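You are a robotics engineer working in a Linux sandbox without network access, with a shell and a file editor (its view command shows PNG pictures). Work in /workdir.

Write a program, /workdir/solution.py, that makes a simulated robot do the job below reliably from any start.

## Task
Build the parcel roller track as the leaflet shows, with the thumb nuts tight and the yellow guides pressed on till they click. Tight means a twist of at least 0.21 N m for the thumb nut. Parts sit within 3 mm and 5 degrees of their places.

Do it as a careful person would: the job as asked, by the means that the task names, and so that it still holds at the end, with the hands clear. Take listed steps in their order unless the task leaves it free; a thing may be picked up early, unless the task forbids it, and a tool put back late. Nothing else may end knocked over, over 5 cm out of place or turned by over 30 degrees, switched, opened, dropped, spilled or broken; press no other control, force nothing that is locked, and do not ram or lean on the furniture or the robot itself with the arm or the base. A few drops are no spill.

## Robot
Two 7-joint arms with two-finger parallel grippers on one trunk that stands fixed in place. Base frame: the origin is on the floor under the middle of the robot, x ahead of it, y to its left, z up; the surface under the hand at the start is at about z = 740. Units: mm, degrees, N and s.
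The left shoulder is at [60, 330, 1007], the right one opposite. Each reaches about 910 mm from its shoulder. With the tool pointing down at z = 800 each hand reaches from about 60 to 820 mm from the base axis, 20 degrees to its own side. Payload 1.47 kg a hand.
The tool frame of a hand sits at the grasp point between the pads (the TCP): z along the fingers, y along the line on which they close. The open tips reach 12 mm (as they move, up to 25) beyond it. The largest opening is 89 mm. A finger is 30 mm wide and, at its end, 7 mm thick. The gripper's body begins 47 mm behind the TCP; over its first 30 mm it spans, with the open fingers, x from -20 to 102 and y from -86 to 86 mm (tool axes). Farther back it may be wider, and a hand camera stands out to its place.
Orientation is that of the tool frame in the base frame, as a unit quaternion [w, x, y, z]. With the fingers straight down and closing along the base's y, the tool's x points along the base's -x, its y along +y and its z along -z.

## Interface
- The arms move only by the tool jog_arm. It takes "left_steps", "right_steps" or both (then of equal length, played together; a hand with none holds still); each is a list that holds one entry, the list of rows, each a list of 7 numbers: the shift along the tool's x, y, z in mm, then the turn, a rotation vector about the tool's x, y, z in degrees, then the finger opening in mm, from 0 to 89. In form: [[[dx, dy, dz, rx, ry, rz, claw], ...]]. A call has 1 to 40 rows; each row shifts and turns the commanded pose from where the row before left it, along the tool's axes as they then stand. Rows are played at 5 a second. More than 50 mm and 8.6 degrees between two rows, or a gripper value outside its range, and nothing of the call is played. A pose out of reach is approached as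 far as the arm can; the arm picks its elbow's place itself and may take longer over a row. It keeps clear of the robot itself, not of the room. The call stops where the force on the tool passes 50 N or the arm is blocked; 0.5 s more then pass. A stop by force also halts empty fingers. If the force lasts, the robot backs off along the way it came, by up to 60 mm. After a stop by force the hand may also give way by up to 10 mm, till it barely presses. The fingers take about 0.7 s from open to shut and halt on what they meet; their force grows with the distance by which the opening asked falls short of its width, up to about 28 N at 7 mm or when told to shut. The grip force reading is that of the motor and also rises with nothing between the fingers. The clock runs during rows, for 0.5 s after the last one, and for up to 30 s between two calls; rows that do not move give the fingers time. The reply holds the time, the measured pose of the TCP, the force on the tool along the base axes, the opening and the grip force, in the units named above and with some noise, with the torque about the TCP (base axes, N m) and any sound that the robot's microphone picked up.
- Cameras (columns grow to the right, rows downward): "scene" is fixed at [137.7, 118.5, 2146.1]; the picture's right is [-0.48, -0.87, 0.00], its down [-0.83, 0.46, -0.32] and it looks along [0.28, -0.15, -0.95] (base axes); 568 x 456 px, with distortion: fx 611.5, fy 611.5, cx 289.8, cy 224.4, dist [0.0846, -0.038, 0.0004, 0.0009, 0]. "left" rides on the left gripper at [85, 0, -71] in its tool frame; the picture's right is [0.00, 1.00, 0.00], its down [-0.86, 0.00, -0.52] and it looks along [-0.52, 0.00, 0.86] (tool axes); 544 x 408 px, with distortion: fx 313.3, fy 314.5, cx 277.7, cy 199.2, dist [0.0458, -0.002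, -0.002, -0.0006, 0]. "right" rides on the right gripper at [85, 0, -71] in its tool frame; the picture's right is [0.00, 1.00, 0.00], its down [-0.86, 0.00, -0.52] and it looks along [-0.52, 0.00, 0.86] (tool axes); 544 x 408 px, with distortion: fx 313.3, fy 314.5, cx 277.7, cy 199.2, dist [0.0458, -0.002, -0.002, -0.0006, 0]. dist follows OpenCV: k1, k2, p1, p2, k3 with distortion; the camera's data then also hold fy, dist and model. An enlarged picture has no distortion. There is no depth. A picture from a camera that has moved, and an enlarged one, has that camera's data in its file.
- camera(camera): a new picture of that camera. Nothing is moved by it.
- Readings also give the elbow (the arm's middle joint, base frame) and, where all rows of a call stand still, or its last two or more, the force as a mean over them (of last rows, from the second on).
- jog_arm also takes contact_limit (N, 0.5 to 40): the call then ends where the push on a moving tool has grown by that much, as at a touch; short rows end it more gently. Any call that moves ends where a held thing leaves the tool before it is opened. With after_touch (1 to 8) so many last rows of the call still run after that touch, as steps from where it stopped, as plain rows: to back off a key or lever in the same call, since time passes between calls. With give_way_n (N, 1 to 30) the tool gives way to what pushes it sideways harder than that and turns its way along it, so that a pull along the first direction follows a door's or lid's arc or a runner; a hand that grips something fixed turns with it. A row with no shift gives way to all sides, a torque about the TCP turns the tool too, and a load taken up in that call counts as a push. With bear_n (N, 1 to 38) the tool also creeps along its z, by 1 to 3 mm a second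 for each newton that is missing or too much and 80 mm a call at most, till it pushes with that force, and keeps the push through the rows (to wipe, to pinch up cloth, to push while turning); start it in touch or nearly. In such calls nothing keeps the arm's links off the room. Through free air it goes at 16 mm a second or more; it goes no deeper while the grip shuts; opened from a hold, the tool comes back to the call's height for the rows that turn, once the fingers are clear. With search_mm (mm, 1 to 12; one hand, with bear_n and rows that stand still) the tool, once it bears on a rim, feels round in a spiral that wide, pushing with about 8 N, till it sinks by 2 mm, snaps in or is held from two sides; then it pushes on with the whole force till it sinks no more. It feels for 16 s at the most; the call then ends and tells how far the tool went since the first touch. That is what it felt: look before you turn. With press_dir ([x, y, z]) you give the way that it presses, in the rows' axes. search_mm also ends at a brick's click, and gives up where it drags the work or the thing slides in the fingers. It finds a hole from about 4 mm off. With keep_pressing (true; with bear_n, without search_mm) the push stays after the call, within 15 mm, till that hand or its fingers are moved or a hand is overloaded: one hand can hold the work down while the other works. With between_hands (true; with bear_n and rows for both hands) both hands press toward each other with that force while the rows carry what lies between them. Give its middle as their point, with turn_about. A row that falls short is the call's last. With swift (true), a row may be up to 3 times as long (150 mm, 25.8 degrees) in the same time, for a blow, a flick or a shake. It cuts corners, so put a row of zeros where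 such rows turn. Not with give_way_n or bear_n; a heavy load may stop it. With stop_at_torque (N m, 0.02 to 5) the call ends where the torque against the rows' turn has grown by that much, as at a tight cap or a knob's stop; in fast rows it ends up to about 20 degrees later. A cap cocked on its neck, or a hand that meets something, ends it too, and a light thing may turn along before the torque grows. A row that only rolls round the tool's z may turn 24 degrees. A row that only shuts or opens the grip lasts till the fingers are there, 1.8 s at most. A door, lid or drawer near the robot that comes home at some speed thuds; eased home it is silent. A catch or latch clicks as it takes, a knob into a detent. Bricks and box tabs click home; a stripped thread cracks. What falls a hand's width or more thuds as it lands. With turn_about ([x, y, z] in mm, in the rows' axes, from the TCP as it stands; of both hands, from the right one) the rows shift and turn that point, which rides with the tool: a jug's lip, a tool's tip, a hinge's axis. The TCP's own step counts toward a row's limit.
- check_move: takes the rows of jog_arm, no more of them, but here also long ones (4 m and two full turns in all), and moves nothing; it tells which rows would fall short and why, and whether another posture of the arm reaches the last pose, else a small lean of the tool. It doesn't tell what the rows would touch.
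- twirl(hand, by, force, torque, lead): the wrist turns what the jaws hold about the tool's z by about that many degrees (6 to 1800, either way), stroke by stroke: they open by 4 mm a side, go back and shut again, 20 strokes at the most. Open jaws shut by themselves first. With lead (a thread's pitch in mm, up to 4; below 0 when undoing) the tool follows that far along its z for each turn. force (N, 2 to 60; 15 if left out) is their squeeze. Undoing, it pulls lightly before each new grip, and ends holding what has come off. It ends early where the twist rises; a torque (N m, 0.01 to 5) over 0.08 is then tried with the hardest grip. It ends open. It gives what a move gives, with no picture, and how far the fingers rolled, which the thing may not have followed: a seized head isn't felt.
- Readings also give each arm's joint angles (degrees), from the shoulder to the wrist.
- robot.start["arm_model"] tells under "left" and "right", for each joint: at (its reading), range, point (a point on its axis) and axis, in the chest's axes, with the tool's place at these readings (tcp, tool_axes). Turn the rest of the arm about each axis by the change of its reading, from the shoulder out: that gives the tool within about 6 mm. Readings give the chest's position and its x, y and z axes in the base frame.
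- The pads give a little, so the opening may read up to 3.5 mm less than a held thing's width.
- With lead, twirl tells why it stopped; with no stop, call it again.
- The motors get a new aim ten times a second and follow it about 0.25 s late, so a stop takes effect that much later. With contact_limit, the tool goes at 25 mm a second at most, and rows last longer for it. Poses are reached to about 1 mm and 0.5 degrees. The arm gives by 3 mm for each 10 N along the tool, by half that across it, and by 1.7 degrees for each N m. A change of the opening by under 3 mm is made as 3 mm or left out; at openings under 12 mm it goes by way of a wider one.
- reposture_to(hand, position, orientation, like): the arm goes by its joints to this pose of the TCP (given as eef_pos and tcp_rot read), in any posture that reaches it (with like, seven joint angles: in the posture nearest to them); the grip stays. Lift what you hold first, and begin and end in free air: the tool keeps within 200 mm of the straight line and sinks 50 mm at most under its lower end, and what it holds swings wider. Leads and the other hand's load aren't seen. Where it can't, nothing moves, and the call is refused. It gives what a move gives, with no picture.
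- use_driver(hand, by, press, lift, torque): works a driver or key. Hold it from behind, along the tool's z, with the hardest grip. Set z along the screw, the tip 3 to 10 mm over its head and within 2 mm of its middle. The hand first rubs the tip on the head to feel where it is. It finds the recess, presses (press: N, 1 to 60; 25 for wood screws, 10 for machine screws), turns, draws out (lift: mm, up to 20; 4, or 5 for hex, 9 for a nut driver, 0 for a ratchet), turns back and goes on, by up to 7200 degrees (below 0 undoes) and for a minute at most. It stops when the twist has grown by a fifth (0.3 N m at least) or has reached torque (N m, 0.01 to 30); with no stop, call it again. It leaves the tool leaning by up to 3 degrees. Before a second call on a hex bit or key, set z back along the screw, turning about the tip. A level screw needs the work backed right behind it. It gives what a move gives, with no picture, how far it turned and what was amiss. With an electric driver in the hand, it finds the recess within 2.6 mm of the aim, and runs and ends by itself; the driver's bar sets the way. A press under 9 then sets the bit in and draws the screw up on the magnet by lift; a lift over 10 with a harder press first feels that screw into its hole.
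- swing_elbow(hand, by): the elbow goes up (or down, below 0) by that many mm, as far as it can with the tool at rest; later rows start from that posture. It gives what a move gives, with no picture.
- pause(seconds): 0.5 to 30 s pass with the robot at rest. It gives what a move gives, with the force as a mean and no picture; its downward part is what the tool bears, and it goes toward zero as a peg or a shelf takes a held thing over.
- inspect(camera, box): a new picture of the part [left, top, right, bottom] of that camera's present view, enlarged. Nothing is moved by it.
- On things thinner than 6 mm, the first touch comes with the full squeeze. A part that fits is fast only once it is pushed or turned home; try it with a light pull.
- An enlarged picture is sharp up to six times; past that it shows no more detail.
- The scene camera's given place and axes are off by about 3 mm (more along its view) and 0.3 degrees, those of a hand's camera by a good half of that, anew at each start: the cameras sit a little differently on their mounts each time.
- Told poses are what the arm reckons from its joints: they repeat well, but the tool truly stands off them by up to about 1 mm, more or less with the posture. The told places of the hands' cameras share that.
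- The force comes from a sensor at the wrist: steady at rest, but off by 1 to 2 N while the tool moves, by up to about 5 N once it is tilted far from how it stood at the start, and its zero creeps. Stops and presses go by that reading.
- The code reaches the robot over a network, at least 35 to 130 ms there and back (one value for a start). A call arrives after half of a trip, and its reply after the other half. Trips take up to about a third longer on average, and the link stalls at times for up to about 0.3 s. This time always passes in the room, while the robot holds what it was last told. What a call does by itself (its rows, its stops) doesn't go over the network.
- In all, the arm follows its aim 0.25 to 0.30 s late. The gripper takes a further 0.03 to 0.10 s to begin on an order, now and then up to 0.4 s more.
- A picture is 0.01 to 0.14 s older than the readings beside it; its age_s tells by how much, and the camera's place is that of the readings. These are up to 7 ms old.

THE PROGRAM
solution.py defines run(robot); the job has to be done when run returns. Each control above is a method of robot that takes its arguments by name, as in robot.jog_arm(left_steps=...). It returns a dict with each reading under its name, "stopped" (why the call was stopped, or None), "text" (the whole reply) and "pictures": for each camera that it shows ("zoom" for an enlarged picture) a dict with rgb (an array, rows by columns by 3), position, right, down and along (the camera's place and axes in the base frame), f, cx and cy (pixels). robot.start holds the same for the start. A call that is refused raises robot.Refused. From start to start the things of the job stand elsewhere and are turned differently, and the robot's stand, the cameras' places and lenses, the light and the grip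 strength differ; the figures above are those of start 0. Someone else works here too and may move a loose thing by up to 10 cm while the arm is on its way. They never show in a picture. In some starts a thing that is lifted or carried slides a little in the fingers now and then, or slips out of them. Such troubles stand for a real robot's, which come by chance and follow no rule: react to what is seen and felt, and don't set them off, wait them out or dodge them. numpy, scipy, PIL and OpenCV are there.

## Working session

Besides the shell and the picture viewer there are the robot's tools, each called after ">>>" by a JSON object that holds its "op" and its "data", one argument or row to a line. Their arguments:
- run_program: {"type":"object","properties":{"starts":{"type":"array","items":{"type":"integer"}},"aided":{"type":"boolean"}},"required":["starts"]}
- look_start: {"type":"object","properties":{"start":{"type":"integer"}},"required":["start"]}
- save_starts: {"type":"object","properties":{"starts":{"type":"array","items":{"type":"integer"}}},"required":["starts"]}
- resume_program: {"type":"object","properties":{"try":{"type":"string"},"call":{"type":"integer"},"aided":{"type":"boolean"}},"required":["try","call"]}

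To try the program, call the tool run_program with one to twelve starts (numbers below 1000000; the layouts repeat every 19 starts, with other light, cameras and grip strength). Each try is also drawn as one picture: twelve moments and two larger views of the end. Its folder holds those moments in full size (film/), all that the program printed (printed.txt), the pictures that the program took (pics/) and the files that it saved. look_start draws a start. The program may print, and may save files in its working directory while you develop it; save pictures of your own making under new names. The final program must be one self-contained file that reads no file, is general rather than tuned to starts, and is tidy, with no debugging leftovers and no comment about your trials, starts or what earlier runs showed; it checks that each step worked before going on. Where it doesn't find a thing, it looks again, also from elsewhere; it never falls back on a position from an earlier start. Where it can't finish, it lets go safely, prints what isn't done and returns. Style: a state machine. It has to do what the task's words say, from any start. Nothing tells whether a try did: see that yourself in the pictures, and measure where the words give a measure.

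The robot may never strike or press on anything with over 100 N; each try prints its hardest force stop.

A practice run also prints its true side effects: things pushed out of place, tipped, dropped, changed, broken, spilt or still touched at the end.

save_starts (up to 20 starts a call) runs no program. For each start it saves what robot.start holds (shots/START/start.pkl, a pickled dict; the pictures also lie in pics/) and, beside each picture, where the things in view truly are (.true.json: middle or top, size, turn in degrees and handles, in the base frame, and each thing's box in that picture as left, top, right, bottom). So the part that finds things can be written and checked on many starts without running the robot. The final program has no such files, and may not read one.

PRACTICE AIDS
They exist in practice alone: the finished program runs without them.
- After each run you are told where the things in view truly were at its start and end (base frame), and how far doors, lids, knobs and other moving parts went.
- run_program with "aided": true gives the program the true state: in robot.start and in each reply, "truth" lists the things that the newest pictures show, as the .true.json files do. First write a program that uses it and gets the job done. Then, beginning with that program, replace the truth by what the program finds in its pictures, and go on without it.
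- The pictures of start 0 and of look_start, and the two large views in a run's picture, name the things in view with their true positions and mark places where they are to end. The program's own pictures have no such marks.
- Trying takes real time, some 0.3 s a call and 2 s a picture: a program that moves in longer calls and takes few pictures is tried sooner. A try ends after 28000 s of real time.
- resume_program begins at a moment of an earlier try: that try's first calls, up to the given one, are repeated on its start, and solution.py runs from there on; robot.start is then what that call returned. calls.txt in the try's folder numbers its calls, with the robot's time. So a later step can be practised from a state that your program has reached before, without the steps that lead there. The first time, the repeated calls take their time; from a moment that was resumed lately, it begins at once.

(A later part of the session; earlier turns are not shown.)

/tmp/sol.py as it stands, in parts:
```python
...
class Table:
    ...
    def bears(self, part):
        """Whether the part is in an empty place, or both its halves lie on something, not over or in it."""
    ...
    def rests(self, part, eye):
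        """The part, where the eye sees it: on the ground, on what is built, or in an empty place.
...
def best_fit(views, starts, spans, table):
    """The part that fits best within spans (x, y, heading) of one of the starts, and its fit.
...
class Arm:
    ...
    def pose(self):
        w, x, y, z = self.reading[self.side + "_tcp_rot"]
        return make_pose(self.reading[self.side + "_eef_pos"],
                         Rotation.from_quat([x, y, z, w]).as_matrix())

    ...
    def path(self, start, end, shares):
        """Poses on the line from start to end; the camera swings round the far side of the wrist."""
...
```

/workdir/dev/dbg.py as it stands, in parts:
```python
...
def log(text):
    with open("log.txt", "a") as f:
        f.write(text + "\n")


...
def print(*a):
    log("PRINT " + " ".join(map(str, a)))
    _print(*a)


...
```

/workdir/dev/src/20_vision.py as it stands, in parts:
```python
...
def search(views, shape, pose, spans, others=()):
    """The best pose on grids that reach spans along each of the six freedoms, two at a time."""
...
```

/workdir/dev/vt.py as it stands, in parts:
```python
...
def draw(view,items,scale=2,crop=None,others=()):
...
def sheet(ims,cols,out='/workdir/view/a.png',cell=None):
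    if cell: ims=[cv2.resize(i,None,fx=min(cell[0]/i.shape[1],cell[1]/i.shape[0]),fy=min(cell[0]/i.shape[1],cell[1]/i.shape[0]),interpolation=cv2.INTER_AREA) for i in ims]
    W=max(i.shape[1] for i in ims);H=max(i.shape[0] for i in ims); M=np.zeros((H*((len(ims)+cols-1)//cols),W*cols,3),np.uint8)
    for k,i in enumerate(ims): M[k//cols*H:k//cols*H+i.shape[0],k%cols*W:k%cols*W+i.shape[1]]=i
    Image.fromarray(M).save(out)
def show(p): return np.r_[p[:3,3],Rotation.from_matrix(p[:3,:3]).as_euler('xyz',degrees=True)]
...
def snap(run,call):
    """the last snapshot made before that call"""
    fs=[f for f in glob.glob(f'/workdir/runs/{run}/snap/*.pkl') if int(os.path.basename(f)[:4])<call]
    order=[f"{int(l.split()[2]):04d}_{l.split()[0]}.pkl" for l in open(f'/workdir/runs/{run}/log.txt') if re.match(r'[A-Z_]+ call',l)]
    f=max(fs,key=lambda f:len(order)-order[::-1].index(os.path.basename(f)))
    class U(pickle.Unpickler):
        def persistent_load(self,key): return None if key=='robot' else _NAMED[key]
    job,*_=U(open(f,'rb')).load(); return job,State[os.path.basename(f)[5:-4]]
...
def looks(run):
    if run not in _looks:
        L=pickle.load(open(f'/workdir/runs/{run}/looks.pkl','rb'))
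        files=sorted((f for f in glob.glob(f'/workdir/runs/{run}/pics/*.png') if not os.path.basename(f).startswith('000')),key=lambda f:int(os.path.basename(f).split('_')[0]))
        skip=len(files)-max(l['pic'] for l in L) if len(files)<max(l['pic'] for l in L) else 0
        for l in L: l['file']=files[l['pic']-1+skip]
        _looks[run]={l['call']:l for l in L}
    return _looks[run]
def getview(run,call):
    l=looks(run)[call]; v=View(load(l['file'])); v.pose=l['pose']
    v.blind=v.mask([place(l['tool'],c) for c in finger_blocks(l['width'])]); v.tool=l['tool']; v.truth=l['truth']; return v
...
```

```bash
cd /workdir; cat dev/dbg.py; cat dev/ed.py dev/lg.sh dev/sum.py dev/vt.py dev/reall.py; ls runs | tail -40
```

```text
# ---- development overlay: logging and snapshots ----
import pickle, time, os, json, traceback, io, warnings
warnings.simplefilter("ignore")
np.set_printoptions(suppress=True, precision=2, linewidth=200)
_LOG = []
_NAMED = {}
for _n, _k in dict(RAIL=RAIL, NUT=NUT, ROLLER=ROLLER, GUIDE=GUIDE, STOP=STOP).items():
    _NAMED[_n] = _k
    for _i, _l in enumerate(_k.lies):
        _NAMED[f"{_n}.{_i}"] = _l
        _NAMED[f"{_n}.{_i}.shape"] = _l.shape
for _n in "BED ROOM CHOCKS Job Arm Table Slot Part Plan View Shape Solid State Fit".split():
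    _NAMED[_n] = globals()[_n]
_IDS = {id(v): k for k, v in _NAMED.items()}


class _Spy:
    def __init__(self, robot):
        self._r, self.start, self.Refused, self.calls, self.clock, self.last = robot, robot.start, robot.Refused, 0, 0.0, robot.start
        self.pics, self.truth = 0, None
    def __getattr__(self, name):
        f = getattr(self._r, name)
        def call(**kw):
            self.calls += 1
            try:
                r = f(**kw)
            except self.Refused as e:
                log(f"   #{self.calls} {name} REFUSED {e}")
                raise
            self.clock, self.last = r.get("clock", self.clock), r
            self.pics += bool(r.get("pictures"))
            if r.get("truth"): self.truth = r["truth"]
            side = "left" if "left_steps" in kw or "left" in (kw.get("hand"), kw.get("camera")) else "right"
            if name == "camera":
                log(f"   #{self.calls} camera {kw['camera']}")
            elif name != "inspect":
                rows = kw.get(side + "_steps", [[]])[0]
                heard = re.findall(r"heard[^\n]*", r["text"])
                opts = {k: v for k, v in kw.items() if not k.endswith("_steps") and k not in ("like", "orientation", "position", "hand", "camera")}
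                log(f"   #{self.calls} t={self.clock:.1f} {name} {side[0]} n={len(rows)} {opts or ''} p={r.get(side+'_eef_pos')} F={r.get(side+'_contact_force')} T={r.get(side+'_wrist_torque')} w={r.get(side+'_width')} {r['stopped'] or ''} {heard or ''}")
            return r
        return call


def log(text):
    with open("log.txt", "a") as f:
        f.write(text + "\n")


def _six(p):
    return np.r_[p[:3, 3], Rotation.from_matrix(p[:3, :3]).as_euler("xyz", degrees=True)].round(1).tolist()


def _dump(obj, path, spy):
    class P(pickle.Pickler):
        def persistent_id(self, o):
            return "robot" if o is spy else _IDS.get(id(o))
    with open(path, "wb") as f:
        P(f).dump(obj)


def _load(path, spy):
    class U(pickle.Unpickler):
        def persistent_load(self, key):
            return spy if key == "robot" else _NAMED[key]
    with open(path, "rb") as f:
        return U(f).load()


def _view_state(self):
    return {k: (v.astype(np.float16) if k == "rgb" else v) for k, v in self.__dict__.items() if k not in ("edges", "paints")}
def _view_set(self, d):
    self.__dict__.update(d); self.rgb = self.rgb.astype(np.float32)
View.__getstate__, View.__setstate__ = _view_state, _view_set


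def _wrap(owner, name, after):
    f = getattr(owner, name) if not isinstance(owner, dict) else owner[name]
    def g(*a, **k):
        r = f(*a, **k)
        try:
            after(r, *a, **k)
        except Exception as e:
            log(f"   (log failed {name}: {e!r})")
        return r
    if isinstance(owner, dict): owner[name] = g
    else: setattr(owner, name, g)


_FITS = []
_wrap(globals(), "refine", lambda r, views, shape, pose, *a, **k: _FITS.append((r, pose)))
_BEST = []
_wrap(globals(), "best_fit", lambda r, *a: _BEST.append(r[1]))
def _m():
    return f"match {_FITS[-1][0].match:.2f}/{_FITS[-1][0].amount:.0f}"
_old_held = Job.locate_held
def _locate_held(self, view, *a, **k):
    before, n = self.held, len(_FITS)
    try:
        return _old_held(self, view, *a, **k)
    finally:
        log(f"  held {[round(f.match, 2) for f, _ in _FITS[n:]] or [0]} change {untwist(invert(before) @ self.held).round(1).tolist()} pose {_six(self.arm.pose @ self.held)}")
Job.locate_held = _locate_held
_old_track = Job.locate_track
def _locate_track(self, view, *a, **k):
    before = self.table.bed
    try:
        return _old_track(self, view, *a, **k)
    finally:
        log(f"  track {_m()} change {untwist(invert(before) @ self.table.bed).round(2).tolist()} bed {_six(self.table.bed)}")
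Job.locate_track = _locate_track
_wrap(Job, "locate_laid", lambda r, self, view, slot, *a, **k: log(f"  laid {slot.kind.name} {_m()} off-home {untwist(invert(slot.home) @ invert(self.table.bed) @ _FITS[-1][0].pose).round(1).tolist()}" + (f" misfit {np.round(self.table.misfit(slot, r), 1)}" if r is not None else " NONE")))
_wrap(globals(), "fit_closely", lambda r, views, part, table: log(f"  closely {r.kind.name} lie {r.kind.lies.index(r.lie)} match {_BEST[-1].match:.2f}/{_BEST[-1].amount:.0f} {_six(r.pose)} from {_six(part.pose)}"))
_wrap(globals(), "find_parts", lambda r, *a: [log(f"  found {p.kind.name} {s:.2f} lie {p.kind.lies.index(p.lie)} {_six(p.pose)}") for s, p in r] + [log("  found ---")])
_wrap(globals(), "fit_finger_tips", lambda r, views: log(f"  tips {len(views)} {r.match:.2f} {[round(f.match, 2) for f, _ in _FITS[-9:]]} singly {[round(judge([v], OPEN_FINGER_TIPS, r.pose).match, 2) for v in views]}"))
_wrap(Arm, "calibrate", lambda r, self: log(f"  calibrate {self.side} {None if self.mount_fix is None else untwist(self.mount_fix).round(2).tolist()}"))
def _plan_log(r, self):
    p = r[0]
    log(f"  plan {r[1].name} " + ("NONE" if p is None else f"{p.arm.side} cost {p.cost:.1f} open {p.opening} tool-in-part {_six(invert(p.held))} grip {_six(p.grip)} goal {_six(p.goal)} slack {p.arm.slack(p.grip):.0f},{p.arm.slack(p.goal @ invert(p.held)):.0f}"))
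_wrap(Job, "make_plan", _plan_log)
_LOOKS = []
def _look_log(r, self):
    _LOOKS.append(dict(call=self.robot.calls, pic=self.robot.pics, side=self.side, pose=r.pose, tool=self.pose, width=self.width, truth=self.robot.truth))
_wrap(Arm, "look", _look_log)
_OVER = []
def _over_log(r, self, *a):
    _OVER.append(dict(call=self.robot.calls, pic=self.robot.pics, side=self.side, pose=r.pose, blind=np.packbits(r.blind), truth=self.robot.truth))
_wrap(Arm, "overview", _over_log)

_old_step = Job.step
def _step(self, state):
    spy = self.robot
    os.makedirs("snap", exist_ok=True)
    _dump((self, state, spy.calls, spy.pics), f"snap/{spy.calls:04d}_{state.name}.pkl", spy)
    number = self.table.slots.index(self.slot) + 1 if self.slot else 0
    log(f"{state.name} call {spy.calls} t={spy.clock:.0f} cpu={time.process_time():.0f} slot {number} {self.slot.kind.name if self.slot else ''}")
    troubles = self.troubles
    r = _old_step(self, state)
    if self.troubles != troubles:
        log(f"!! TROUBLE in {state.name}")
    return r
Job.step = _step
_print = print
def print(*a):
    log("PRINT " + " ".join(map(str, a)))
    _print(*a)


def run(robot):
    spy = _Spy(robot)
    conf = json.load(open("/workdir/dev/conf.json")) if os.path.exists("/workdir/dev/conf.json") else {}
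    state, job = State.CALIBRATE, None
    if conf.get("skip_tighten"):
        def _skip(self):
            self.reviewed.add(NUT)
            return self.finish_slot()
        Job.tighten = _skip
    try:
        if conf.get("resume") and robot.start["clock"] > 0:
            job, state, spy.calls, spy.pics = _load(conf["resume"], spy)
            for arm in job.arms:
                arm.reading = robot.start
        else:
            job = Job(spy)
        while state is not State.END:
            if conf.get("until") and job.table and job.table.slots[conf["until"] - 1].done:
                break
            if conf.get("survey_only") and state is State.CHOOSE:
                break
            if job.troubles >= conf.get("troubles", 99) or spy.clock > conf.get("clock", 1e9):
                break
            state = job.step(state)
        _print(f"t={spy.clock:.0f} calls={spy.calls} pics={spy.pics} cpu={time.process_time():.0f} troubles={job.troubles} done={''.join('x' if s.done else '.' for s in job.table.slots)} {[(i+1, s.doubt) for i, s in enumerate(job.table.slots) if s.doubt]}")
    except Exception:
        log(traceback.format_exc())
        _print(traceback.format_exc()[-300:])
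    finally:
        pickle.dump(_LOOKS, open("looks.pkl", "wb"))
        pickle.dump(_OVER, open("over.pkl", "wb"))
import glob
def sub(old,new,count=1):
    hits=[p for p in glob.glob('/workdir/dev/src/*.py')+['/workdir/dev/dbg.py'] if old in open(p).read()]
    assert len(hits)==1,(hits,old[:80])
    s=open(hits[0]).read(); assert count==0 or s.count(old)==count,(s.count(old),old[:80])
    open(hits[0],'w').write(s.replace(old,new))
def between(start,end,new):
    hits=[p for p in glob.glob('/workdir/dev/src/*.py') if start in open(p).read()]
    assert len(hits)==1,(hits,start)
    s=open(hits[0]).read(); a=s.index(start); b=s.index(end,a+len(start)) if end else len(s)
    open(hits[0],'w').write(s[:a]+new+s[b:])
#!/bin/bash
# lg.sh run from to : log between two call numbers (all) ; lg.sh run : short
if [ -z "$2" ]; then grep -v '^   #\|^  found\|TROUBLE' runs/$1/log.txt | cut -c1-220
else awk -v a=$2 -v b=$3 '{ if ($1 ~ /^#/) c=substr($1,2)+0; if ($2=="call") c=$3+0; if (c>=a && c<=b) print }' runs/$1/log.txt | grep -v '^  found' | sed 's/jog_arm //' | cut -c1-260; fi
import sys,re
# one line per placing: pecks, in-hand, misfit
for run in sys.argv[1:]:
    print(run); line=''; state=''
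    for l in open(f'/workdir/runs/{run}/log.txt'):
        m=re.match(r'([A-Z_]+) call (\d+) t=(\d+) cpu=\d+ slot (\d+) (.*)',l)
        if m:
            state=m[1]
            if state=='LOOK':
                print(line); line=f' {m[4]:>2} {m[5][-5:]:5s} #{m[2]} t{m[3]}'
            elif state not in('CHOOSE','APPROACH','GRIP','PLACE','CHECK'): line+=f' {state[:4]}#{m[2]}'
        elif l.startswith('  plan') and state=='APPROACH':
            m=re.search(r'plan (\w+) (\w)\w+ cost (\S+).*tool-in-part \[(.*?)\]',l)
            if m: t=[float(x) for x in m[4].split(',')]; line+=f' {m[2]}({t[0]:.0f},{t[4]:.0f})'
        elif l.startswith('  closely'): line+=' c'+re.search(r'match (\S+)/',l)[1][1:]
        elif l.startswith('  held'):
            m=re.search(r'held (\[.*?\]) change (\[.*?\])',l); c=eval(m[2]); line+=f' H{max(eval(m[1])):.2f}({c[0]},{c[2]},{c[4]})'.replace('0.','.')
        elif l.startswith('  track') and state!='REVIEW': line+=' T'+re.search(r'match (\S+)/',l)[1][1:]
        elif l.startswith('  laid') and state!='REVIEW':
            m=re.search(r'match (\S+)/.*?(misfit.*|NONE)',l); line+=f' L{m[1][1:]}{re.sub(" +"," ",m[2].replace("misfit ",""))}'
        elif l.startswith('PRINT'): line+=' !!'+l[6:].strip().replace('Trouble in ','')[:50]
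        elif 'heard' in l: line+=' '+l[l.index('heard'):].strip()[:20].strip("']")
    print(line)
# helpers for looking at fits while developing
import sys,glob,json,pickle,os
src=''.join(open(f).read()+'\n\n' for f in sorted(glob.glob('/workdir/dev/src/*.py')))
open('/tmp/sol.py','w').write(src); sys.path.insert(0,'/tmp')
from sol import *
from PIL import Image
np.set_printoptions(suppress=True,precision=2,linewidth=200)
BEDS={0:(635,-120),7:(635,-120),16:(635,-120),1:(735,30),2:(685,-70),10:(685,-70),11:(685,-70),18:(685,-70),3:(635,30),4:(635,-70),14:(635,-70),5:(585,-20),6:(685,-120),17:(685,-120),8:(685,-170),15:(685,-170),9:(585,-120),12:(635,-20),13:(685,-20)}
def load(path):
    d=json.load(open(path[:-4]+'.json')); d['rgb']=np.array(Image.open(path).convert('RGB')); return d
def draw(view,items,scale=2,crop=None,others=()):
    im=cv2.resize((255*(view.rgb/255)**0.7).astype(np.uint8),None,fx=scale,fy=scale,interpolation=cv2.INTER_CUBIC)
    im[cv2.resize(view.blind,im.shape[1::-1],interpolation=cv2.INTER_NEAREST)>0,2]=120
    allp=[]
    for shape,pose in items:
        o=view.outline(shape,pose,others)
        if not len(o.points): continue
        uv=o.pixels(pose); r=o.response(uv[:,None])[:,0]; allp.append(uv)
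        for p,q in zip(uv,r):
            cv2.circle(im,tuple(int(v) for v in ((p+.5)*scale-.5)*16),12,(int(255*(1-q)),int(255*q),0),-1,cv2.LINE_AA,4)
    if crop and allp:
        a=np.vstack(allp); lo=np.maximum((a.min(0)-crop)*scale,0).astype(int); hi=((a.max(0)+crop)*scale).astype(int); im=im[lo[1]:hi[1],lo[0]:hi[0]]
    return im
def sheet(ims,cols,out='/workdir/view/a.png',cell=None):
    if cell: ims=[cv2.resize(i,None,fx=min(cell[0]/i.shape[1],cell[1]/i.shape[0]),fy=min(cell[0]/i.shape[1],cell[1]/i.shape[0]),interpolation=cv2.INTER_AREA) for i in ims]
    W=max(i.shape[1] for i in ims);H=max(i.shape[0] for i in ims); M=np.zeros((H*((len(ims)+cols-1)//cols),W*cols,3),np.uint8)
    for k,i in enumerate(ims): M[k//cols*H:k//cols*H+i.shape[0],k%cols*W:k%cols*W+i.shape[1]]=i
    Image.fromarray(M).save(out)
def show(p): return np.r_[p[:3,3],Rotation.from_matrix(p[:3,:3]).as_euler('xyz',degrees=True)]
def unpack(d):
    v=View.__new__(View); v.pose=d['pose'].copy(); v.focus=d['focus']; v.centre=d['centre']; v.dist=d['dist']; v.blind=d['blind']
    v.rgb=cv2.GaussianBlur(d['raw'].astype(np.float32),(0,0),0.7) if 'raw' in d else d['rgb'].astype(np.float32); return v
def datas(): 
    for f in sorted(glob.glob('/workdir/runs/*/data.pkl')): yield int(f.split('start')[1].split('/')[0]),pickle.load(open(f,'rb'))
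def truebed(s): return shift(*BEDS[s%19],756)@turn(z=-90)
KINDS=(RAIL,NUT,ROLLER,GUIDE,STOP)
NM={"rail":"notched rail","thumb nut":"thumb nut","roller":"steel roller","side guide":"side guide","end stop":"end stop"}
import sol as _sol
_NAMED = {}
for _n, _k in dict(RAIL=RAIL, NUT=NUT, ROLLER=ROLLER, GUIDE=GUIDE, STOP=STOP).items():
    _NAMED[_n] = _k
    for _i, _l in enumerate(_k.lies):
        _NAMED[f"{_n}.{_i}"] = _l; _NAMED[f"{_n}.{_i}.shape"] = _l.shape
for _n in "BED ROOM CHOCKS Job Arm Table Slot Part Plan View Shape Solid State Fit".split(): _NAMED[_n] = getattr(_sol,_n)
def _vs(self,d): self.__dict__.update(d); self.rgb=self.rgb.astype(np.float32)
View.__setstate__=_vs
def snap(run,call):
    """the last snapshot made before that call"""
    fs=[f for f in glob.glob(f'/workdir/runs/{run}/snap/*.pkl') if int(os.path.basename(f)[:4])<call]
    order=[f"{int(l.split()[2]):04d}_{l.split()[0]}.pkl" for l in open(f'/workdir/runs/{run}/log.txt') if re.match(r'[A-Z_]+ call',l)]
    f=max(fs,key=lambda f:len(order)-order[::-1].index(os.path.basename(f)))
    class U(pickle.Unpickler):
        def persistent_load(self,key): return None if key=='robot' else _NAMED[key]
    job,*_=U(open(f,'rb')).load(); return job,State[os.path.basename(f)[5:-4]]
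_looks={}
def looks(run):
    if run not in _looks:
        L=pickle.load(open(f'/workdir/runs/{run}/looks.pkl','rb'))
        files=sorted((f for f in glob.glob(f'/workdir/runs/{run}/pics/*.png') if not os.path.basename(f).startswith('000')),key=lambda f:int(os.path.basename(f).split('_')[0]))
        skip=len(files)-max(l['pic'] for l in L) if len(files)<max(l['pic'] for l in L) else 0
        for l in L: l['file']=files[l['pic']-1+skip]
        _looks[run]={l['call']:l for l in L}
    return _looks[run]
def getview(run,call):
    l=looks(run)[call]; v=View(load(l['file'])); v.pose=l['pose']
    v.blind=v.mask([place(l['tool'],c) for c in finger_blocks(l['width'])]); v.tool=l['tool']; v.truth=l['truth']; return v
def scenes(run,cam='scene'):
    """the stitched scene views of a run, in order"""
    fs=sorted(glob.glob(f'/workdir/runs/{run}/pics/*.png'),key=lambda f:int(os.path.basename(f).split('_')[0])); out=[]
    for i,f in enumerate(fs):
        if re.search(cam+'.png',f) and len(fs)>i+9 and all(g.endswith('zoom.png') for g in fs[i+1:i+10]): out.append(fs[i:i+10])
    return out
def scene(run,k,fix=None):
    fs=scenes(run)[k]; v=stitch(load(fs[0]),[load(f) for f in fs[1:]])
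    if fix is not None: v.pose=fix@v.pose
    return v
def overs(run):
    """the hand overviews of a run"""
    L=pickle.load(open(f'/workdir/runs/{run}/over.pkl','rb')); S=scenes(run,'(left|right)'); out=[]
    for l,fs in zip(L,S):
        v=stitch(load(fs[0]),[load(f) for f in fs[1:]]); v.pose=l['pose']; v.blind=np.unpackbits(l['blind'])[:v.blind.size].reshape(v.blind.shape); v.call=l['call']; v.truth=l['truth']; out.append(v)
    return out
# every hand-camera look of the runs again, offline, against the truth; prints statistics
import sys,time,collections; sys.path.insert(0,'/workdir/dev')
from vt import *
import sol
F=[]; old=sol.refine
def rf(*a,**k):
    r=old(*a,**k); F.append(r); return r
sol.refine=rf
B=[]; ob=sol.best_fit
def bf(*a):
    r=ob(*a); B.append(r[1]); return r
sol.best_fit=bf
S=collections.defaultdict(list)
def truth(v,k,pose):
    tr=min((t for t in v.truth if NM[k.name]==t['name']),key=lambda t:math.dist(t['centre'],pose[:3,3]),default=None)
    return np.full(3,np.nan) if tr is None else (pose[:3,3]-tr['centre'])@levelled(pose)[:3,:3]
what=sys.argv[1].split(','); kinds=sys.argv[2].split(',')
for run in sys.argv[3:]:
  q=None
  for c in looks(run):
    job,state=snap(run,c)
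    if state.name not in what or job.slot is None or not any(n in job.slot.kind.name for n in kinds): continue
    if job.troubles>7 or (job.troubles>1 and run<"023"): break
    v=getview(run,c); T=job.table; k=job.slot.kind; key=(state.name,k.name); tag=(run[4:],c)
    T.track=T.built(RAIL,ROLLER)
    qq=Rotation.from_matrix(v.tool[:3,:3]).as_quat()
    job.arm.reading={**job.arm.reading,job.arm.side+'_eef_pos':v.tool[:3,3],job.arm.side+'_tcp_rot':[qq[3],*qq[:3]]}
    if state is State.LOOK:
        p,f=fit_best(v,k,look_alikes(k,job.part.pose),T,True); q=sol.fit_closely([v],p,T); cu=v
        S[key].append((tag,B[-1].match,*truth(v,k,q.pose)))
    elif state is State.APPROACH and q is not None:
        shape=q.lie.shape; f=refine([v],shape,search([v],shape,q.pose,(5,5,0,0,0,2),T.assembly()),(3,*LEVEL_SPREAD[1:]),T.assembly())
        q=sol.fit_closely([cu,v],replace(q,pose=f.pose),T); S[key].append((tag,B[-1].match,*truth(v,k,q.pose)))
    elif state is State.PLACE:
        F.clear(); ok=job.locate_held(v); S[key].append((tag,max(f.match for f in F),*truth(v,k,v.tool@job.held)))
        b=T.bed
        try: job.locate_track(v)
        except Trouble: pass
        S[('track',k.name)].append((tag,F[-1].match,*untwist(invert(b)@T.bed)[:3]))
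    elif state is State.REVIEW:
        b=T.bed
        try: job.locate_track(v)
        except Trouble: pass
        S[('trackR',k.name)].append((tag,F[-1].match,*untwist(invert(b)@T.bed)[:3]))
    elif state is State.CHECK:
        b=T.bed
        try: job.locate_track(v)
        except Trouble: pass
        S[('trackC',k.name)].append((tag,F[-1].match,*untwist(invert(b)@T.bed)[:3]))
        F.clear(); r=job.locate_laid(v,job.slot)
        S[key].append((tag,max(f.match for f in F),*(truth(v,k,T.bed@r) if r is not None else [np.nan]*3)))
for key in sorted(S):
    A=np.array([r[1:] for r in S[key]]); worst=np.nanargmax(np.nan_to_num(np.abs(A[:,1:]).max(1),nan=99))
    print(f'{key[0]:8s} {key[1]:10s} n={len(A):3d} match',np.percentile(A[:,0],[0,10,50]).round(2),'rms',np.sqrt(np.nanmean(A[:,1:]**2,0)).round(2),'mean',np.nanmean(A[:,1:],0).round(2),'worst',S[key][worst][0],A[worst].round(1))
    if os.environ.get('V'):
        for r in S[key]: print('    ',r[0],np.round(r[1:],2))
026_start16
026_start24
026_start27
026_start29
026_start31
026_start32
026_start36
026_start4
026_start8
027_start11
027_start15
027_start20
027_start26
027_start33
027_start4
028_start115
028_start20
028_start39
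028_start58
028_start77
028_start96
029_start134
029_start42
029_start43
029_start49
029_start52
029_start54
030_start54
031_start54
032_start134
033_start134
034_start134
035_start134
036_start134
037_start134
037_start153
037_start44
037_start54
037_start61
037_start68
```

```bash
cd /workdir; python dev/sum.py 037_start54 037_start153 | cut -c1-330; grep -n "closely side guide" runs/037_start54/log.txt
```

```text
037_start54
 CALI#0 FIND#20 CHEC#32 T.73 SURV#35
  1 rail  #85 t80 c.64 r(0,0) c.66 H.66(.0,.2,.4) T.81 T.58 L.56[ 0.2 -0.2 0.1]
  2 rail  #101 t120 c.65 r(0,0) c.63 H.67(-.2,.3,.4) T.78 T.65 L.57[0.2 0.1 0.1] REVI#116
  3 b nut #118 t158 c.76 r(0,0) c.76 H.65(-.4,.0,.0) T.67 T.64 L.80[0.1 7.3 0. ] TIGH#133
  4 b nut #204 t331 c.71 r(-0,0) c.72 H.64(-.2,.1,-.0) T.71 T.74 L.84[0.2 7.6 0.1] TIGH#219
  5 b nut #290 t504 c.58 l(-3,-10) c.57 H.71(.2,.4,-.1) T.67 T.64 L.80[0.3 7.1 0. ] TIGH#308
  6 b nut #379 t687 c.72 l(0,0) c.72 H.57(.0,.3,-.2) T.63 T.62 L.78[0.3 7.7 0.2] TIGH#394 REVI#465
  7 oller #467 t865 c.48 r(-33,-10) c.43 H.63(.9,-.1,.4) T.72 T.68 L.59[ 0.3 -0.7 0.3]
  8 oller #485 t897 c.48 r(0,0) c.45 H.64(.2,.9,.2) T.63 T.65 L.61[ 0.3 -0.5 0.2]
  9 oller #500 t923 c.45 l(-33,-10) c.46 H.64(.1,.5,.1) T.58 T.64 L.58[ 0.6 -0.6 0.3]
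 10 oller #518 t955 c.40 r(-0,0) c.43 H.62(-.1,.3,.1) T.50 T.59 L.56[ 0.5 -0.3 0.2]
 11 oller #536 t988 c.50 l(-30,0) c.53 H.61(.1,.6,-.1) T.43 T.58 L.61[ 0.6 -0.5 0.1]
 12 oller #554 t1019 c.49 l(0,0) c.49 H.61(-.0,.6,.1) T.48 T.58 L.60[ 0.6 -0.7 0.3]
 13 oller #569 t1045 c.49 l(-0,0) c.49 H.64(.1,.3,.1) T.50 T.57 L.64[ 0.5 -0.6 0.3] REVI#584
 14 guide #586 t1072 c.84 r(75,0) c.69 H.46(2.8,-.0,.0) T.60 H.45(-.0,-.0,.0) T.60 H.47(.4,-.0,.0) T.60 H.48(.0,-.0,.0) T.58 H.50(-.2,-.0,.0) T.62 H.48(.0,-.0,.0) T.61 H.44(.0,-.0,.0) T.61 H.41(.2,-.0,.0) T.59 H.38(-.4,-.0,.0) T.57 H.48(.4,-.0,.0) T.57 H.41(-.4,-.0,.0) T.59 H.46(.2,-.0,.0) T.58 H.42(-.0,-.0,.0) T.58 !!PLACE: the
 14 guide #744 t1269 c.85 r(75,0) c.62 H.41(.4,-.0,.0) T.61 T.63 L.82[0.8 1.5 0. ] PRES#764 heard: snap
 15 guide #773 t1316 c.69 r(-75,0) c.66 H.40(-.0,-.0,-.0) T.53 T.62 L.78[0.7 1.6 0.2] PRES#792 heard: snap REVI#800
 16  stop #802 t1360 c.61 r(-0,0) c.68 H.63(.4,-.3,-.1) T.56 T.57 L.60[0.6 0.1 0.2] PRES#824 REVI#835
037_start153
 CALI#0 FIND#20 CHEC#32 T.74 SURV#35
  1 rail  #61 t61 c.56 l(-105,-30) c.58 H.66(-1.4,-7.2,4.1) T.79 T.63 L.62[ 0.3 -0.1 0.1]
  2 rail  #77 t108 c.64 r(-3,-10) c.62 H.72(-.6,.7,.1) T.80 T.65 L.62[ 0.5 -0.1 0.1] REVI#95
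  3 b nut #97 t154 c.60 r(-7,-20) c.59 H.49(-.1,.2,-.5) T.79 T.68 L.78[0.3 7.5 0.1] TIGH#113
  4 b nut #180 t324 c.79 r(0,0) c.66 H.66(-.1,.5,-.4) T.73 T.69 L.83[0.2 7.7 0. ] TIGH#196
  5 b nut #267 t491 c.77 l(-7,-20) c.75 H.49(-.4,-.3,.1) T.58 T.58 L.77[0.4 7.1 0.1] TIGH#285
  6 b nut #352 t664 c.79 l(-0,0) c.77 H.69(.4,-.4,.3) T.60 T.58 L.79[0.9 7.4 0.1] TIGH#367 REVI#438
  7 oller #440 t836 c.38 l(-37,-20) c.47 H.54(.2,.6,-.2) T.70 T.67 L.58[ 0.3 -0.4 0.3]
  8 oller #456 t862 c.45 l(-37,-20) c.44 H.48(.2,-1.0,-.3) T.67 H.53(.2,.2,.2) T.68 T.67 L.62[ 0.4 -0.4 0.1]
  9 oller #480 t896 c.47 l(-33,-10) c.46 H.58(.2,.9,-.3) T.65 T.64 L.58[ 0.1 -0.4 0.2]
 10 oller #495 t921 c.42 l(-3,-10) c.46 H.59(-.1,1.2,-1.0) T.61 T.61 L.60[ 0.4 -0.5 0.3]
 11 oller #510 t945 c.41 l(-3,-10) c.42 H.59(.3,-.9,-.9) T.56 T.59 L.61[ 0.4 -0.5 0.4]
 12 oller #525 t969 c.45 l(-30,0) c.46 !!PLACE: the left arm stopped: stopped in row 12 (le RECO#534 CHEC#537 T.65 SURV#540
 12 oller #566 t1012 c.54 l(-30,0) c.47 H.34(.0,.0,.0) !!PLACE: the roller is not in the fingers as it was SET_#577 H.27(.0,.0,.0)
 12 oller #586 t1052 !!LOOK: the roller is not where it seemed to be RECO#589 CHEC#592 T.63 SURV#595
 12 oller #679 t1116 c.31 l(-3,-10) c.36 H.57(.7,-.1,.2) T.56 T.59 L.62[ 0.3 -0.5 0.3]
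 13 oller #695 t1151 c.43 l(-3,-10) c.43 H.58(.4,-.3,-.1) T.56 T.60 L.62[ 0.4 -0.4 0.2] REVI#711
 14 guide #713 t1179 c.83 r(-85,-30) c.80 H.42(-.0,-.0,.0) T.51 T.62 L.63[0. 1.6 0.3] PRES#736 heard: snap
 15 guide #747 t1237 c.81 r(75,0) c.74 H.47(-1.2,-.0,.0) T.50 T.65 L.70[0.3 0.9 0.3] PRES#767 heard: snap REVI#777
 16  stop #779 t1287 c.61 r(-3,-10) c.67 H.66(-.2,.0,-.3) T.59 T.59 L.63[0.3 0.4 0.3] PRES#804 REVI#817
806:  closely side guide lie 0 match 0.84/58 [584.4, -474.6, 759.5, 0.0, 0.0, -0.2] from [584.4, -474.6, 759.5, 0.0, 0.0, -0.2]
811:  closely side guide lie 0 match 0.69/117 [583.3, -475.1, 761.7, 0.2, -1.6, -0.3] from [582.1, -475.4, 759.5, 0.0, -0.0, -0.2]
1001:  closely side guide lie 0 match 0.85/58 [584.7, -527.0, 759.5, 0.0, 0.0, -0.3] from [584.7, -527.0, 759.5, 0.0, 0.0, -0.3]
1006:  closely side guide lie 0 match 0.62/116 [584.7, -527.2, 759.5, 0.0, -0.0, -0.3] from [582.3, -527.3, 759.5, 0.0, -0.0, -0.2]
1044:  closely side guide lie 0 match 0.69/62 [444.9, -33.3, 759.5, -0.0, 0.0, -90.4] from [444.9, -33.3, 759.5, -0.0, 0.0, -90.4]
1049:  closely side guide lie 0 match 0.66/119 [444.9, -33.1, 759.5, -0.0, -0.0, -90.4] from [444.8, -32.9, 759.5, -0.0, 0.0, -90.5]
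```

```bash
cd /workdir; for r in runs/02[6-9]* runs/03*; do grep -H "closely" $r/log.txt | awk '{print}' ; done | python -c "
import sys,re,collections
S=collections.defaultdict(list)
for l in sys.stdin:
    m=re.search(r'runs/(\S+)/log.txt:  closely (.*?) lie (\d) match (\S+)/\d+ (\[.*?\]) from',l)
    p=eval(m[5]); S[m[2],m[3]].append((m[1],float(m[4]),p))
for k,v in S.items():
    print(k,len(v))
    c=collections.Counter((round(p[2]),round(p[4])) for _,_,p in v)
    print('  ',sorted(c.items(),key=lambda e:-e[1]))
"; ls runs/037_start54 runs/029_start54; ls runs/*/pics -d | wc -l; for r in runs/02[6-9]* runs/03*; do echo -n "$r:$(ls $r/pics 2>/dev/null| wc -l) "; done
```

```text
('rail', '0') 114
   [((766, 0), 100), ((781, 3), 3), ((780, 4), 2), ((779, 4), 2), ((764, 0), 2), ((771, -3), 2), ((774, 0), 1), ((781, 4), 1), ((782, 3), 1)]
('thumb nut', '0') 138
   [((768, 0), 130), ((758, 0), 4), ((757, 2), 2), ((757, 1), 2)]
('roller', '0') 224
   [((762, 0), 217), ((760, 0), 2), ((764, 5), 1), ((764, 4), 1), ((759, 1), 1), ((760, 1), 1), ((759, 2), 1)]
('side guide', '0') 65
   [((760, 0), 52), ((758, 4), 4), ((758, -3), 2), ((759, 0), 2), ((758, 3), 2), ((760, 1), 1), ((750, 0), 1), ((762, -2), 1)]
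('side guide', '2') 7
   [((750, 0), 7)]
('end stop', '0') 30
   [((780, 0), 29), ((780, 1), 1)]
('side guide', '1') 6
   [((747, 0), 4), ((748, 0), 1), ((749, -1), 1)]
('rail', '1') 27
   [((758, 0), 24), ((761, -2), 3)]
runs/029_start54:
calls.txt
film.png
log.txt
looks.pkl
over.pkl
printed.txt
snap
solution.py

runs/037_start54:
calls.txt
film
film.png
log.txt
looks.pkl
over.pkl
pics
printed.txt
snap
solution.py
7
runs/026_start1:0 runs/026_start11:0 runs/026_start14:0 runs/026_start16:0 runs/026_start24:0 runs/026_start27:0 runs/026_start29:0 runs/026_start31:0 runs/026_start32:0 runs/026_start36:0 runs/026_start4:0 runs/026_start8:0 runs/027_start11:0 runs/027_start15:0 runs/027_start20:0 runs/027_start26:0 runs/027_start33:0 runs/027_start4:0 runs/028_start115:0 runs/028_start20:0 runs/028_start39:0 runs/028_start58:0 runs/028_start77:0 runs/028_start96:0 runs/029_start134:0 runs/029_start42:0 runs/029_start43:0 runs/029_start49:0 runs/029_start52:0 runs/029_start54:0 runs/030_start54:0 runs/031_start54:0 runs/032_start134:0 runs/033_start134:0 runs/034_start134:0 runs/035_start134:0 runs/036_start134:0 runs/037_start134:218 runs/037_start153:418 runs/037_start44:226 runs/037_start54:290 runs/037_start61:226 runs/037_start68:226 
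```

```bash
cd /workdir; dev/lg.sh 037_start54 586 612; dev/lg.sh 037_start54 744 765; cat > /tmp/g1.py <<'E'
import sys; sys.path.insert(0,'/workdir/dev')
from vt import *
import sol
run='037_start54'
L=looks(run); cs=[c for c in L if 586<c<595]; print(cs)
v0,v1=getview(run,cs[0]),getview(run,cs[1])
job,state=snap(run,cs[1]); T=job.table; part=job.part
print([t for t in v1.truth if 'guide' in t['name']])
shape=part.lie.shape
for vs in ([v0],[v1],[v0,v1]):
    for st,sl in [(r,0) for r in T.rests(part,v0.pose[:3,3])]+[(part,5)]:
        p,f=sol.best_fit(vs,[(st,sl)],(5,5,2),T); print(len(vs),sl,show(p.pose),round(f.match,2),T.bears(p))
p,f=sol.best_fit([v0],[(part,0)],(5,5,2),T)
sheet([draw(v,[(shape,p.pose)]) for v in (v0,v1)],2)
E
python /tmp/g1.py
```

```text
   #586 camera left
  track match 0.66/869 change [0.04, 0.5, 0.39, -0.0, 0.0, -0.0] bed [634.1, -120.3, 757.0, 0.0, 0.0, -90.1]
  laid rail match 0.68/178 off-home [-0.3, 0.4, 0.2, 0.0, 0.1, 0.1] misfit [0.5 0.2 0.2]
  laid rail match 0.66/162 off-home [0.1, 0.1, 0.1, -0.0, -0.1, 0.1] misfit [0.1 0.1 0.2]
  laid thumb nut match 0.75/42 off-home [-0.8, 0.1, 0.3, 0.0, 0.2, -5.9] misfit [0.8 0.3 0.2]
  laid thumb nut match 0.74/26 off-home [-0.3, -0.0, -0.1, -0.0, -0.0, -6.8] misfit [ 0.2 -0.1  0. ]
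  laid thumb nut match 0.70/42 off-home [0.1, -0.1, 0.1, 0.0, -0.2, 19.3] misfit [0.1 0.1 0.2]
  laid thumb nut match 0.63/25 off-home [0.1, -0.0, -0.1, -0.0, 0.0, 16.1] misfit [0.1 0.  0. ]
  laid roller match 0.65/59 off-home [0.5, -0.9, -0.8, 0.0, -0.1, 0.2] misfit [ 0.8 -0.5  0.2]
  laid roller match 0.65/60 off-home [-0.6, -0.0, -0.6, -0.0, -0.2, 0.2] misfit [ 0.7 -0.5  0.2]
  laid roller match 0.62/62 off-home [0.9, -0.5, -0.7, -0.0, -0.3, 0.3] misfit [ 0.9 -0.7  0.3]
  laid roller match 0.62/64 off-home [0.5, -0.2, -0.5, 0.0, -0.2, 0.3] misfit [ 0.4 -0.5  0.3]
  laid roller match 0.63/62 off-home [-0.6, 0.1, -0.7, -0.0, -0.2, 0.3] misfit [ 0.6 -0.7  0.2]
  laid roller match 0.70/60 off-home [-0.3, 0.2, -0.9, -0.0, -0.1, 0.4] misfit [ 0.2 -0.8  0.4]
  laid roller match 0.67/60 off-home [0.1, 0.7, -0.6, 0.0, -0.2, -0.0] misfit [ 0.7 -0.6  0.2]
CHOOSE call 586 t=1072 cpu=65 slot 13 roller
LOOK call 586 t=1072 cpu=65 slot 14 side guide
  plan PLACE right cost 5.4 open 34 tool-in-part [75.0, -0.0, 23.0, 180.0, 0.0, 0.0] grip [658.2, -474.7, 782.5, 180.0, -0.0, -0.1] goal [700.4, -120.3, 797.8, 0.0, 0.0, -90.1] slack 100,59
   #587 t=1076.8 l n=8  p=[435.0, 30.8, 960.0] F=[0.4, -0.1, -0.2] T=[0.02, 0.06, -0.02] w=88.8  
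   #588 t=1079.3 reposture_to l n=0  p=[259.5, 520.1, 1000.1] F=[0.4, -0.2, 0.1] T=[0.04, 0.06, -0.01] w=88.8  
   #589 t=1081.8 reposture_to r n=0  p=[521.6, -458.1, 960.4] F=[-0.1, -0.2, -0.5] T=[0.07, -0.02, -0.01] w=88.8  
   #590 t=1084.2 r n=5  p=[574.4, -472.4, 965.3] F=[-0.4, -0.9, -1.0] T=[0.15, -0.12, 0.02] w=88.8  
   #591 camera right
  closely side guide lie 0 match 0.84/58 [584.4, -474.6, 759.5, 0.0, 0.0, -0.2] from [584.4, -474.6, 759.5, 0.0, 0.0, -0.2]
APPROACH call 591 t=1084 cpu=66 slot 14 side guide
  plan PLACE right cost 4.9 open 34 tool-in-part [75.0, 0.0, 23.0, 180.0, 0.0, 0.0] grip [659.4, -474.9, 782.5, -180.0, 0.0, -0.2] goal [700.4, -120.3, 797.8, 0.0, 0.0, -90.1] slack 99,59
   #592 t=1087.0 r n=7  p=[659.6, -474.6, 834.0] F=[-0.3, -0.4, -0.2] T=[0.08, -0.07, -0.02] w=33.6  
   #593 camera right
  closely side guide lie 0 match 0.69/117 [583.3, -475.1, 761.7, 0.2, -1.6, -0.3] from [582.1, -475.4, 759.5, 0.0, -0.0, -0.2]
GRIP call 593 t=1087 cpu=66 slot 14 side guide
   #594 t=1088.5 r n=3  p=[657.8, -476.3, 803.8] F=[-0.3, -0.7, -0.3] T=[0.13, -0.05, -0.01] w=33.6  
   #595 t=1090.1 r n=5 {'contact_limit': 4.0} p=[657.2, -475.9, 786.4] F=[-0.3, -0.8, -0.2] T=[0.15, -0.06, -0.01] w=33.6  
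   #596 t=1091.3 r n=2  p=[657.6, -475.8, 786.7] F=[0.3, -0.8, -0.3] T=[0.12, -0.12, 0.01] w=13.7  
   #597 t=1092.8 r n=4 {'contact_limit': 7.0} p=[657.4, -475.4, 799.0] F=[-0.2, -0.6, -1.0] T=[0.12, -0.11, -0.01] w=13.7  
PLACE call 597 t=1093 cpu=66 slot 14 side guide
   #598 t=1098.3 r n=23  p=[700.0, -194.8, 841.9] F=[-0.1, -0.6, -0.9] T=[0.08, -0.04, -0.01] w=13.7  
   #599 camera right
  held [0.46] change [2.8, 0.0, -0.0, 0.0, 0.0, -0.1] pose [699.8, -122.7, 819.0, 0.1, 0.0, -90.0]
  track match 0.60/334 change [0.21, -0.33, -0.32, -0.0, -0.0, -0.3] bed [633.7, -120.6, 756.7, 0.0, -0.0, -90.4]
   #600 t=1099.9 r n=3  p=[699.2, -193.0, 827.7] F=[0.0, -0.5, -0.9] T=[0.04, -0.02, -0.01] w=13.7  
   #601 t=1101.4 r n=9 {'contact_limit': 3.0} p=[699.7, -192.9, 824.5] F=[0.1, -0.4, 0.2] T=[0.03, -0.05, -0.01] w=13.7 stopped in row 5 (right hand): the force on the tool changed by as much as was asked; the commanded pose now lies on the row's line, as far 
   #602 t=1102.5 r n=7 {'contact_limit': 3.0} p=[699.8, -192.9, 824.5] F=[0.1, -0.5, 0.5] T=[0.04, -0.03, -0.01] w=13.7 stopped in row 3 (right hand): the force on the tool changed by as much as was asked; the commanded pose now lies on the row's line, as far 
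   #603 t=1103.8 r n=3  p=[699.9, -192.9, 824.3] F=[-1.8, -0.8, 4.0] T=[-0.03, 0.02, 0.04] w=13.7  
   #604 t=1105.0 r n=3  p=[699.8, -194.1, 823.6] F=[-2.2, -1.5, 5.3] T=[-0.13, 0.03, 0.06] w=13.7  
   #605 t=1106.2 r n=3  p=[699.9, -193.9, 823.4] F=[-3.7, -1.6, 8.2] T=[-0.22, 0.08, 0.06] w=13.7  
   #606 t=1107.4 r n=3  p=[699.8, -193.9, 823.4] F=[-2.8, -1.2, 8.8] T=[-0.26, 0.07, 0.05] w=13.7  
   #607 t=1108.4 r n=2  p=[699.7, -193.8, 824.0] F=[-0.7, -0.3, 1.1] T=[0.03, -0.05, 0.01] w=13.7  
   #608 t=1109.8 r n=4 {'contact_limit': np.float64(8.1)} p=[699.8, -193.8, 834.1] F=[-0.1, -0.7, -1.1] T=[0.1, -0.03, -0.01] w=13.7  
   #609 camera right
  held [0.45] change [-0.0, 0.3, -0.0, 0.0, 0.0, -0.1] pose [700.6, -122.0, 810.3, 0.3, -0.7, -90.5]
  track match 0.60/313 change [-0.19, 0.05, -0.04, 0.0, -0.0, 0.02] bed [633.8, -120.4, 756.7, 0.0, -0.0, -90.4]
   #610 t=1111.2 r n=2  p=[697.9, -192.3, 828.8] F=[-0.2, -0.5, -0.8] T=[0.06, -0.05, -0.01] w=13.7  
   #611 t=1112.4 r n=9 {'contact_limit': 3.0} p=[698.9, -192.0, 827.0] F=[1.3, -1.0, -0.7] T=[0.02, -0.14, 0.09] w=13.7 stopped in row 3 (right hand): the force on the tool changed by as much as was asked; the commanded pose now lies on the row's line, as far 
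   #612 t=1113.4 r n=2  p=[698.5, -192.0, 827.4] F=[2.1, 0.2, 0.0] T=[0.06, -0.13, 0.12] w=13.7  
   #744 t=1268.7 reposture_to r n=0  p=[259.2, -520.2, 999.6] F=[0.0, -0.5, -0.6] T=[0.09, -0.01, 0.0] w=88.3  
CHOOSE call 744 t=1269 cpu=70 slot 14 side guide
LOOK call 744 t=1269 cpu=70 slot 14 side guide
  plan PLACE right cost 5.4 open 34 tool-in-part [75.0, -0.0, 23.0, 180.0, 0.0, 0.0] grip [657.7, -526.4, 782.5, -180.0, 0.0, -0.1] goal [700.3, -120.8, 797.4, -0.0, -0.0, -90.4] slack 87,59
   #745 t=1271.3 reposture_to r n=0  p=[509.2, -499.4, 959.7] F=[-0.4, -0.3, -0.4] T=[0.06, -0.07, -0.02] w=88.3  
   #746 t=1272.9 r n=5  p=[573.7, -523.5, 965.5] F=[-0.4, -0.9, -1.1] T=[0.12, -0.11, 0.02] w=88.8  
   #747 camera right
  closely side guide lie 0 match 0.85/58 [584.7, -527.0, 759.5, 0.0, 0.0, -0.3] from [584.7, -527.0, 759.5, 0.0, 0.0, -0.3]
APPROACH call 747 t=1273 cpu=71 slot 14 side guide
  plan PLACE right cost 4.9 open 34 tool-in-part [75.0, -0.0, 23.0, 180.0, 0.0, 0.0] grip [659.7, -527.4, 782.5, -180.0, 0.0, -0.3] goal [700.3, -120.8, 797.4, -0.0, -0.0, -90.4] slack 84,59
   #748 t=1275.7 r n=7  p=[658.9, -527.5, 834.4] F=[-0.2, -0.5, -0.6] T=[0.08, -0.04, -0.01] w=34.0  
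   #749 camera right
  closely side guide lie 0 match 0.62/116 [584.7, -527.2, 759.5, 0.0, -0.0, -0.3] from [582.3, -527.3, 759.5, 0.0, -0.0, -0.2]
GRIP call 749 t=1276 cpu=71 slot 14 side guide
   #750 t=1277.9 r n=3  p=[660.4, -527.4, 799.6] F=[-0.2, -0.4, -0.5] T=[0.08, -0.04, -0.01] w=34.0  
   #751 t=1279.6 r n=5 {'contact_limit': 4.0} p=[660.7, -527.6, 782.7] F=[-0.3, -0.4, -0.4] T=[0.08, -0.07, -0.01] w=34.0  
   #752 t=1281.0 r n=2  p=[660.7, -527.7, 782.8] F=[0.0, -0.4, -0.4] T=[0.07, -0.07, -0.01] w=13.7  
   #753 t=1282.4 r n=4 {'contact_limit': 7.0} p=[660.7, -527.5, 795.3] F=[-0.2, -0.5, -1.0] T=[0.1, -0.1, -0.01] w=13.7  
PLACE call 753 t=1282 cpu=71 slot 14 side guide
   #754 t=1288.0 r n=23  p=[700.1, -196.9, 842.3] F=[-0.1, -0.4, -0.8] T=[0.03, -0.04, -0.01] w=13.7  
   #755 camera right
  held [0.41] change [0.4, 0.4, -0.0, 0.0, 0.0, -0.1] pose [700.7, -121.4, 818.7, 0.0, -0.3, -90.3]
  track match 0.61/357 change [-0.33, -0.08, -0.24, -0.0, -0.0, 0.04] bed [633.9, -120.2, 756.4, -0.0, -0.0, -90.4]
   #756 t=1289.5 r n=3  p=[700.0, -196.2, 829.1] F=[-0.1, -0.3, -1.0] T=[0.02, -0.04, -0.01] w=13.7  
   #757 t=1291.5 r n=9 {'contact_limit': 3.0} p=[700.1, -196.3, 819.9] F=[-0.1, -0.4, -0.4] T=[0.07, -0.07, -0.01] w=13.7 stopped in row 7 (right hand): the force on the tool changed by as much as was asked; the commanded pose now lies on the row's line, as fa
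   #758 t=1292.8 r n=3  p=[700.2, -196.3, 819.7] F=[-2.4, -0.8, 4.2] T=[0.08, 0.03, -0.01] w=13.7  
   #759 t=1294.0 r n=3  p=[700.2, -196.3, 819.7] F=[-3.5, -1.0, 5.9] T=[0.1, 0.06, 0.01] w=13.7  
   #760 t=1295.2 r n=3  p=[700.2, -196.3, 819.6] F=[-2.7, -0.5, 7.8] T=[0.09, 0.12, -0.01] w=13.7  
   #761 t=1296.2 r n=2  p=[700.2, -196.5, 819.8] F=[-1.7, 0.8, 0.4] T=[0.08, -0.04, -0.02] w=13.7  
   #762 t=1297.4 r n=2  p=[700.2, -196.5, 819.8] F=[-0.3, -0.3, -0.5] T=[0.07, -0.05, 0.0] w=19.6  
CHECK call 762 t=1297 cpu=72 slot 14 side guide
   #763 t=1300.5 r n=12  p=[688.0, -108.0, 954.3] F=[-0.4, -0.8, -0.9] T=[0.1, -0.1, 0.02] w=88.3  
   #764 camera right
  track match 0.63/617 change [-0.19, -0.4, -0.34, 0.0, 0.0, 0.02] bed [633.5, -120.0, 756.1, -0.0, 0.0, -90.4]
  laid side guide match 0.82/62 off-home [0.1, 1.0, 1.5, -0.0, 0.0, 0.0] misfit [0.8 1.5 0. ]
PRESS call 764 t=1300 cpu=73 slot 14 side guide
   #765 t=1304.0 r n=11  p=[701.2, -121.6, 851.1] F=[-0.2, -0.5, 0.0] T=[0.08, -0.05, 0.0] w=0.0  
[591, 593]
[{'name': 'side guide', 'centre': [585.0, -475.0, 759.0], 'size': [256.0, 14.0, 21.0], 'yaw': 0.0, 'tilt': 0, 'foot_top_z': [749.0, 770.0]}, {'name': 'side guide', 'centre': [585.0, -527.0, 759.0], 'size': [256.0, 14.0, 21.0], 'yaw': 0.0, 'tilt': 0, 'foot_top_z': [749.0, 770.0]}]
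1 0 [ 584.44 -474.61  759.5     0.      0.     -0.21] 0.84 True
1 5 [ 584.61 -474.61  759.33    0.07    0.29   -0.2 ] 0.84 True
1 0 [ 582.09 -475.39  759.5     0.     -0.     -0.21] 0.68 True
1 5 [ 582.55 -475.39  760.1    -0.     -0.74   -0.21] 0.67 True
2 0 [ 584.76 -475.19  759.5     0.      0.     -0.28] 0.57 True
2 5 [ 583.34 -475.15  761.65    0.17   -1.59   -0.28] 0.71 True
```

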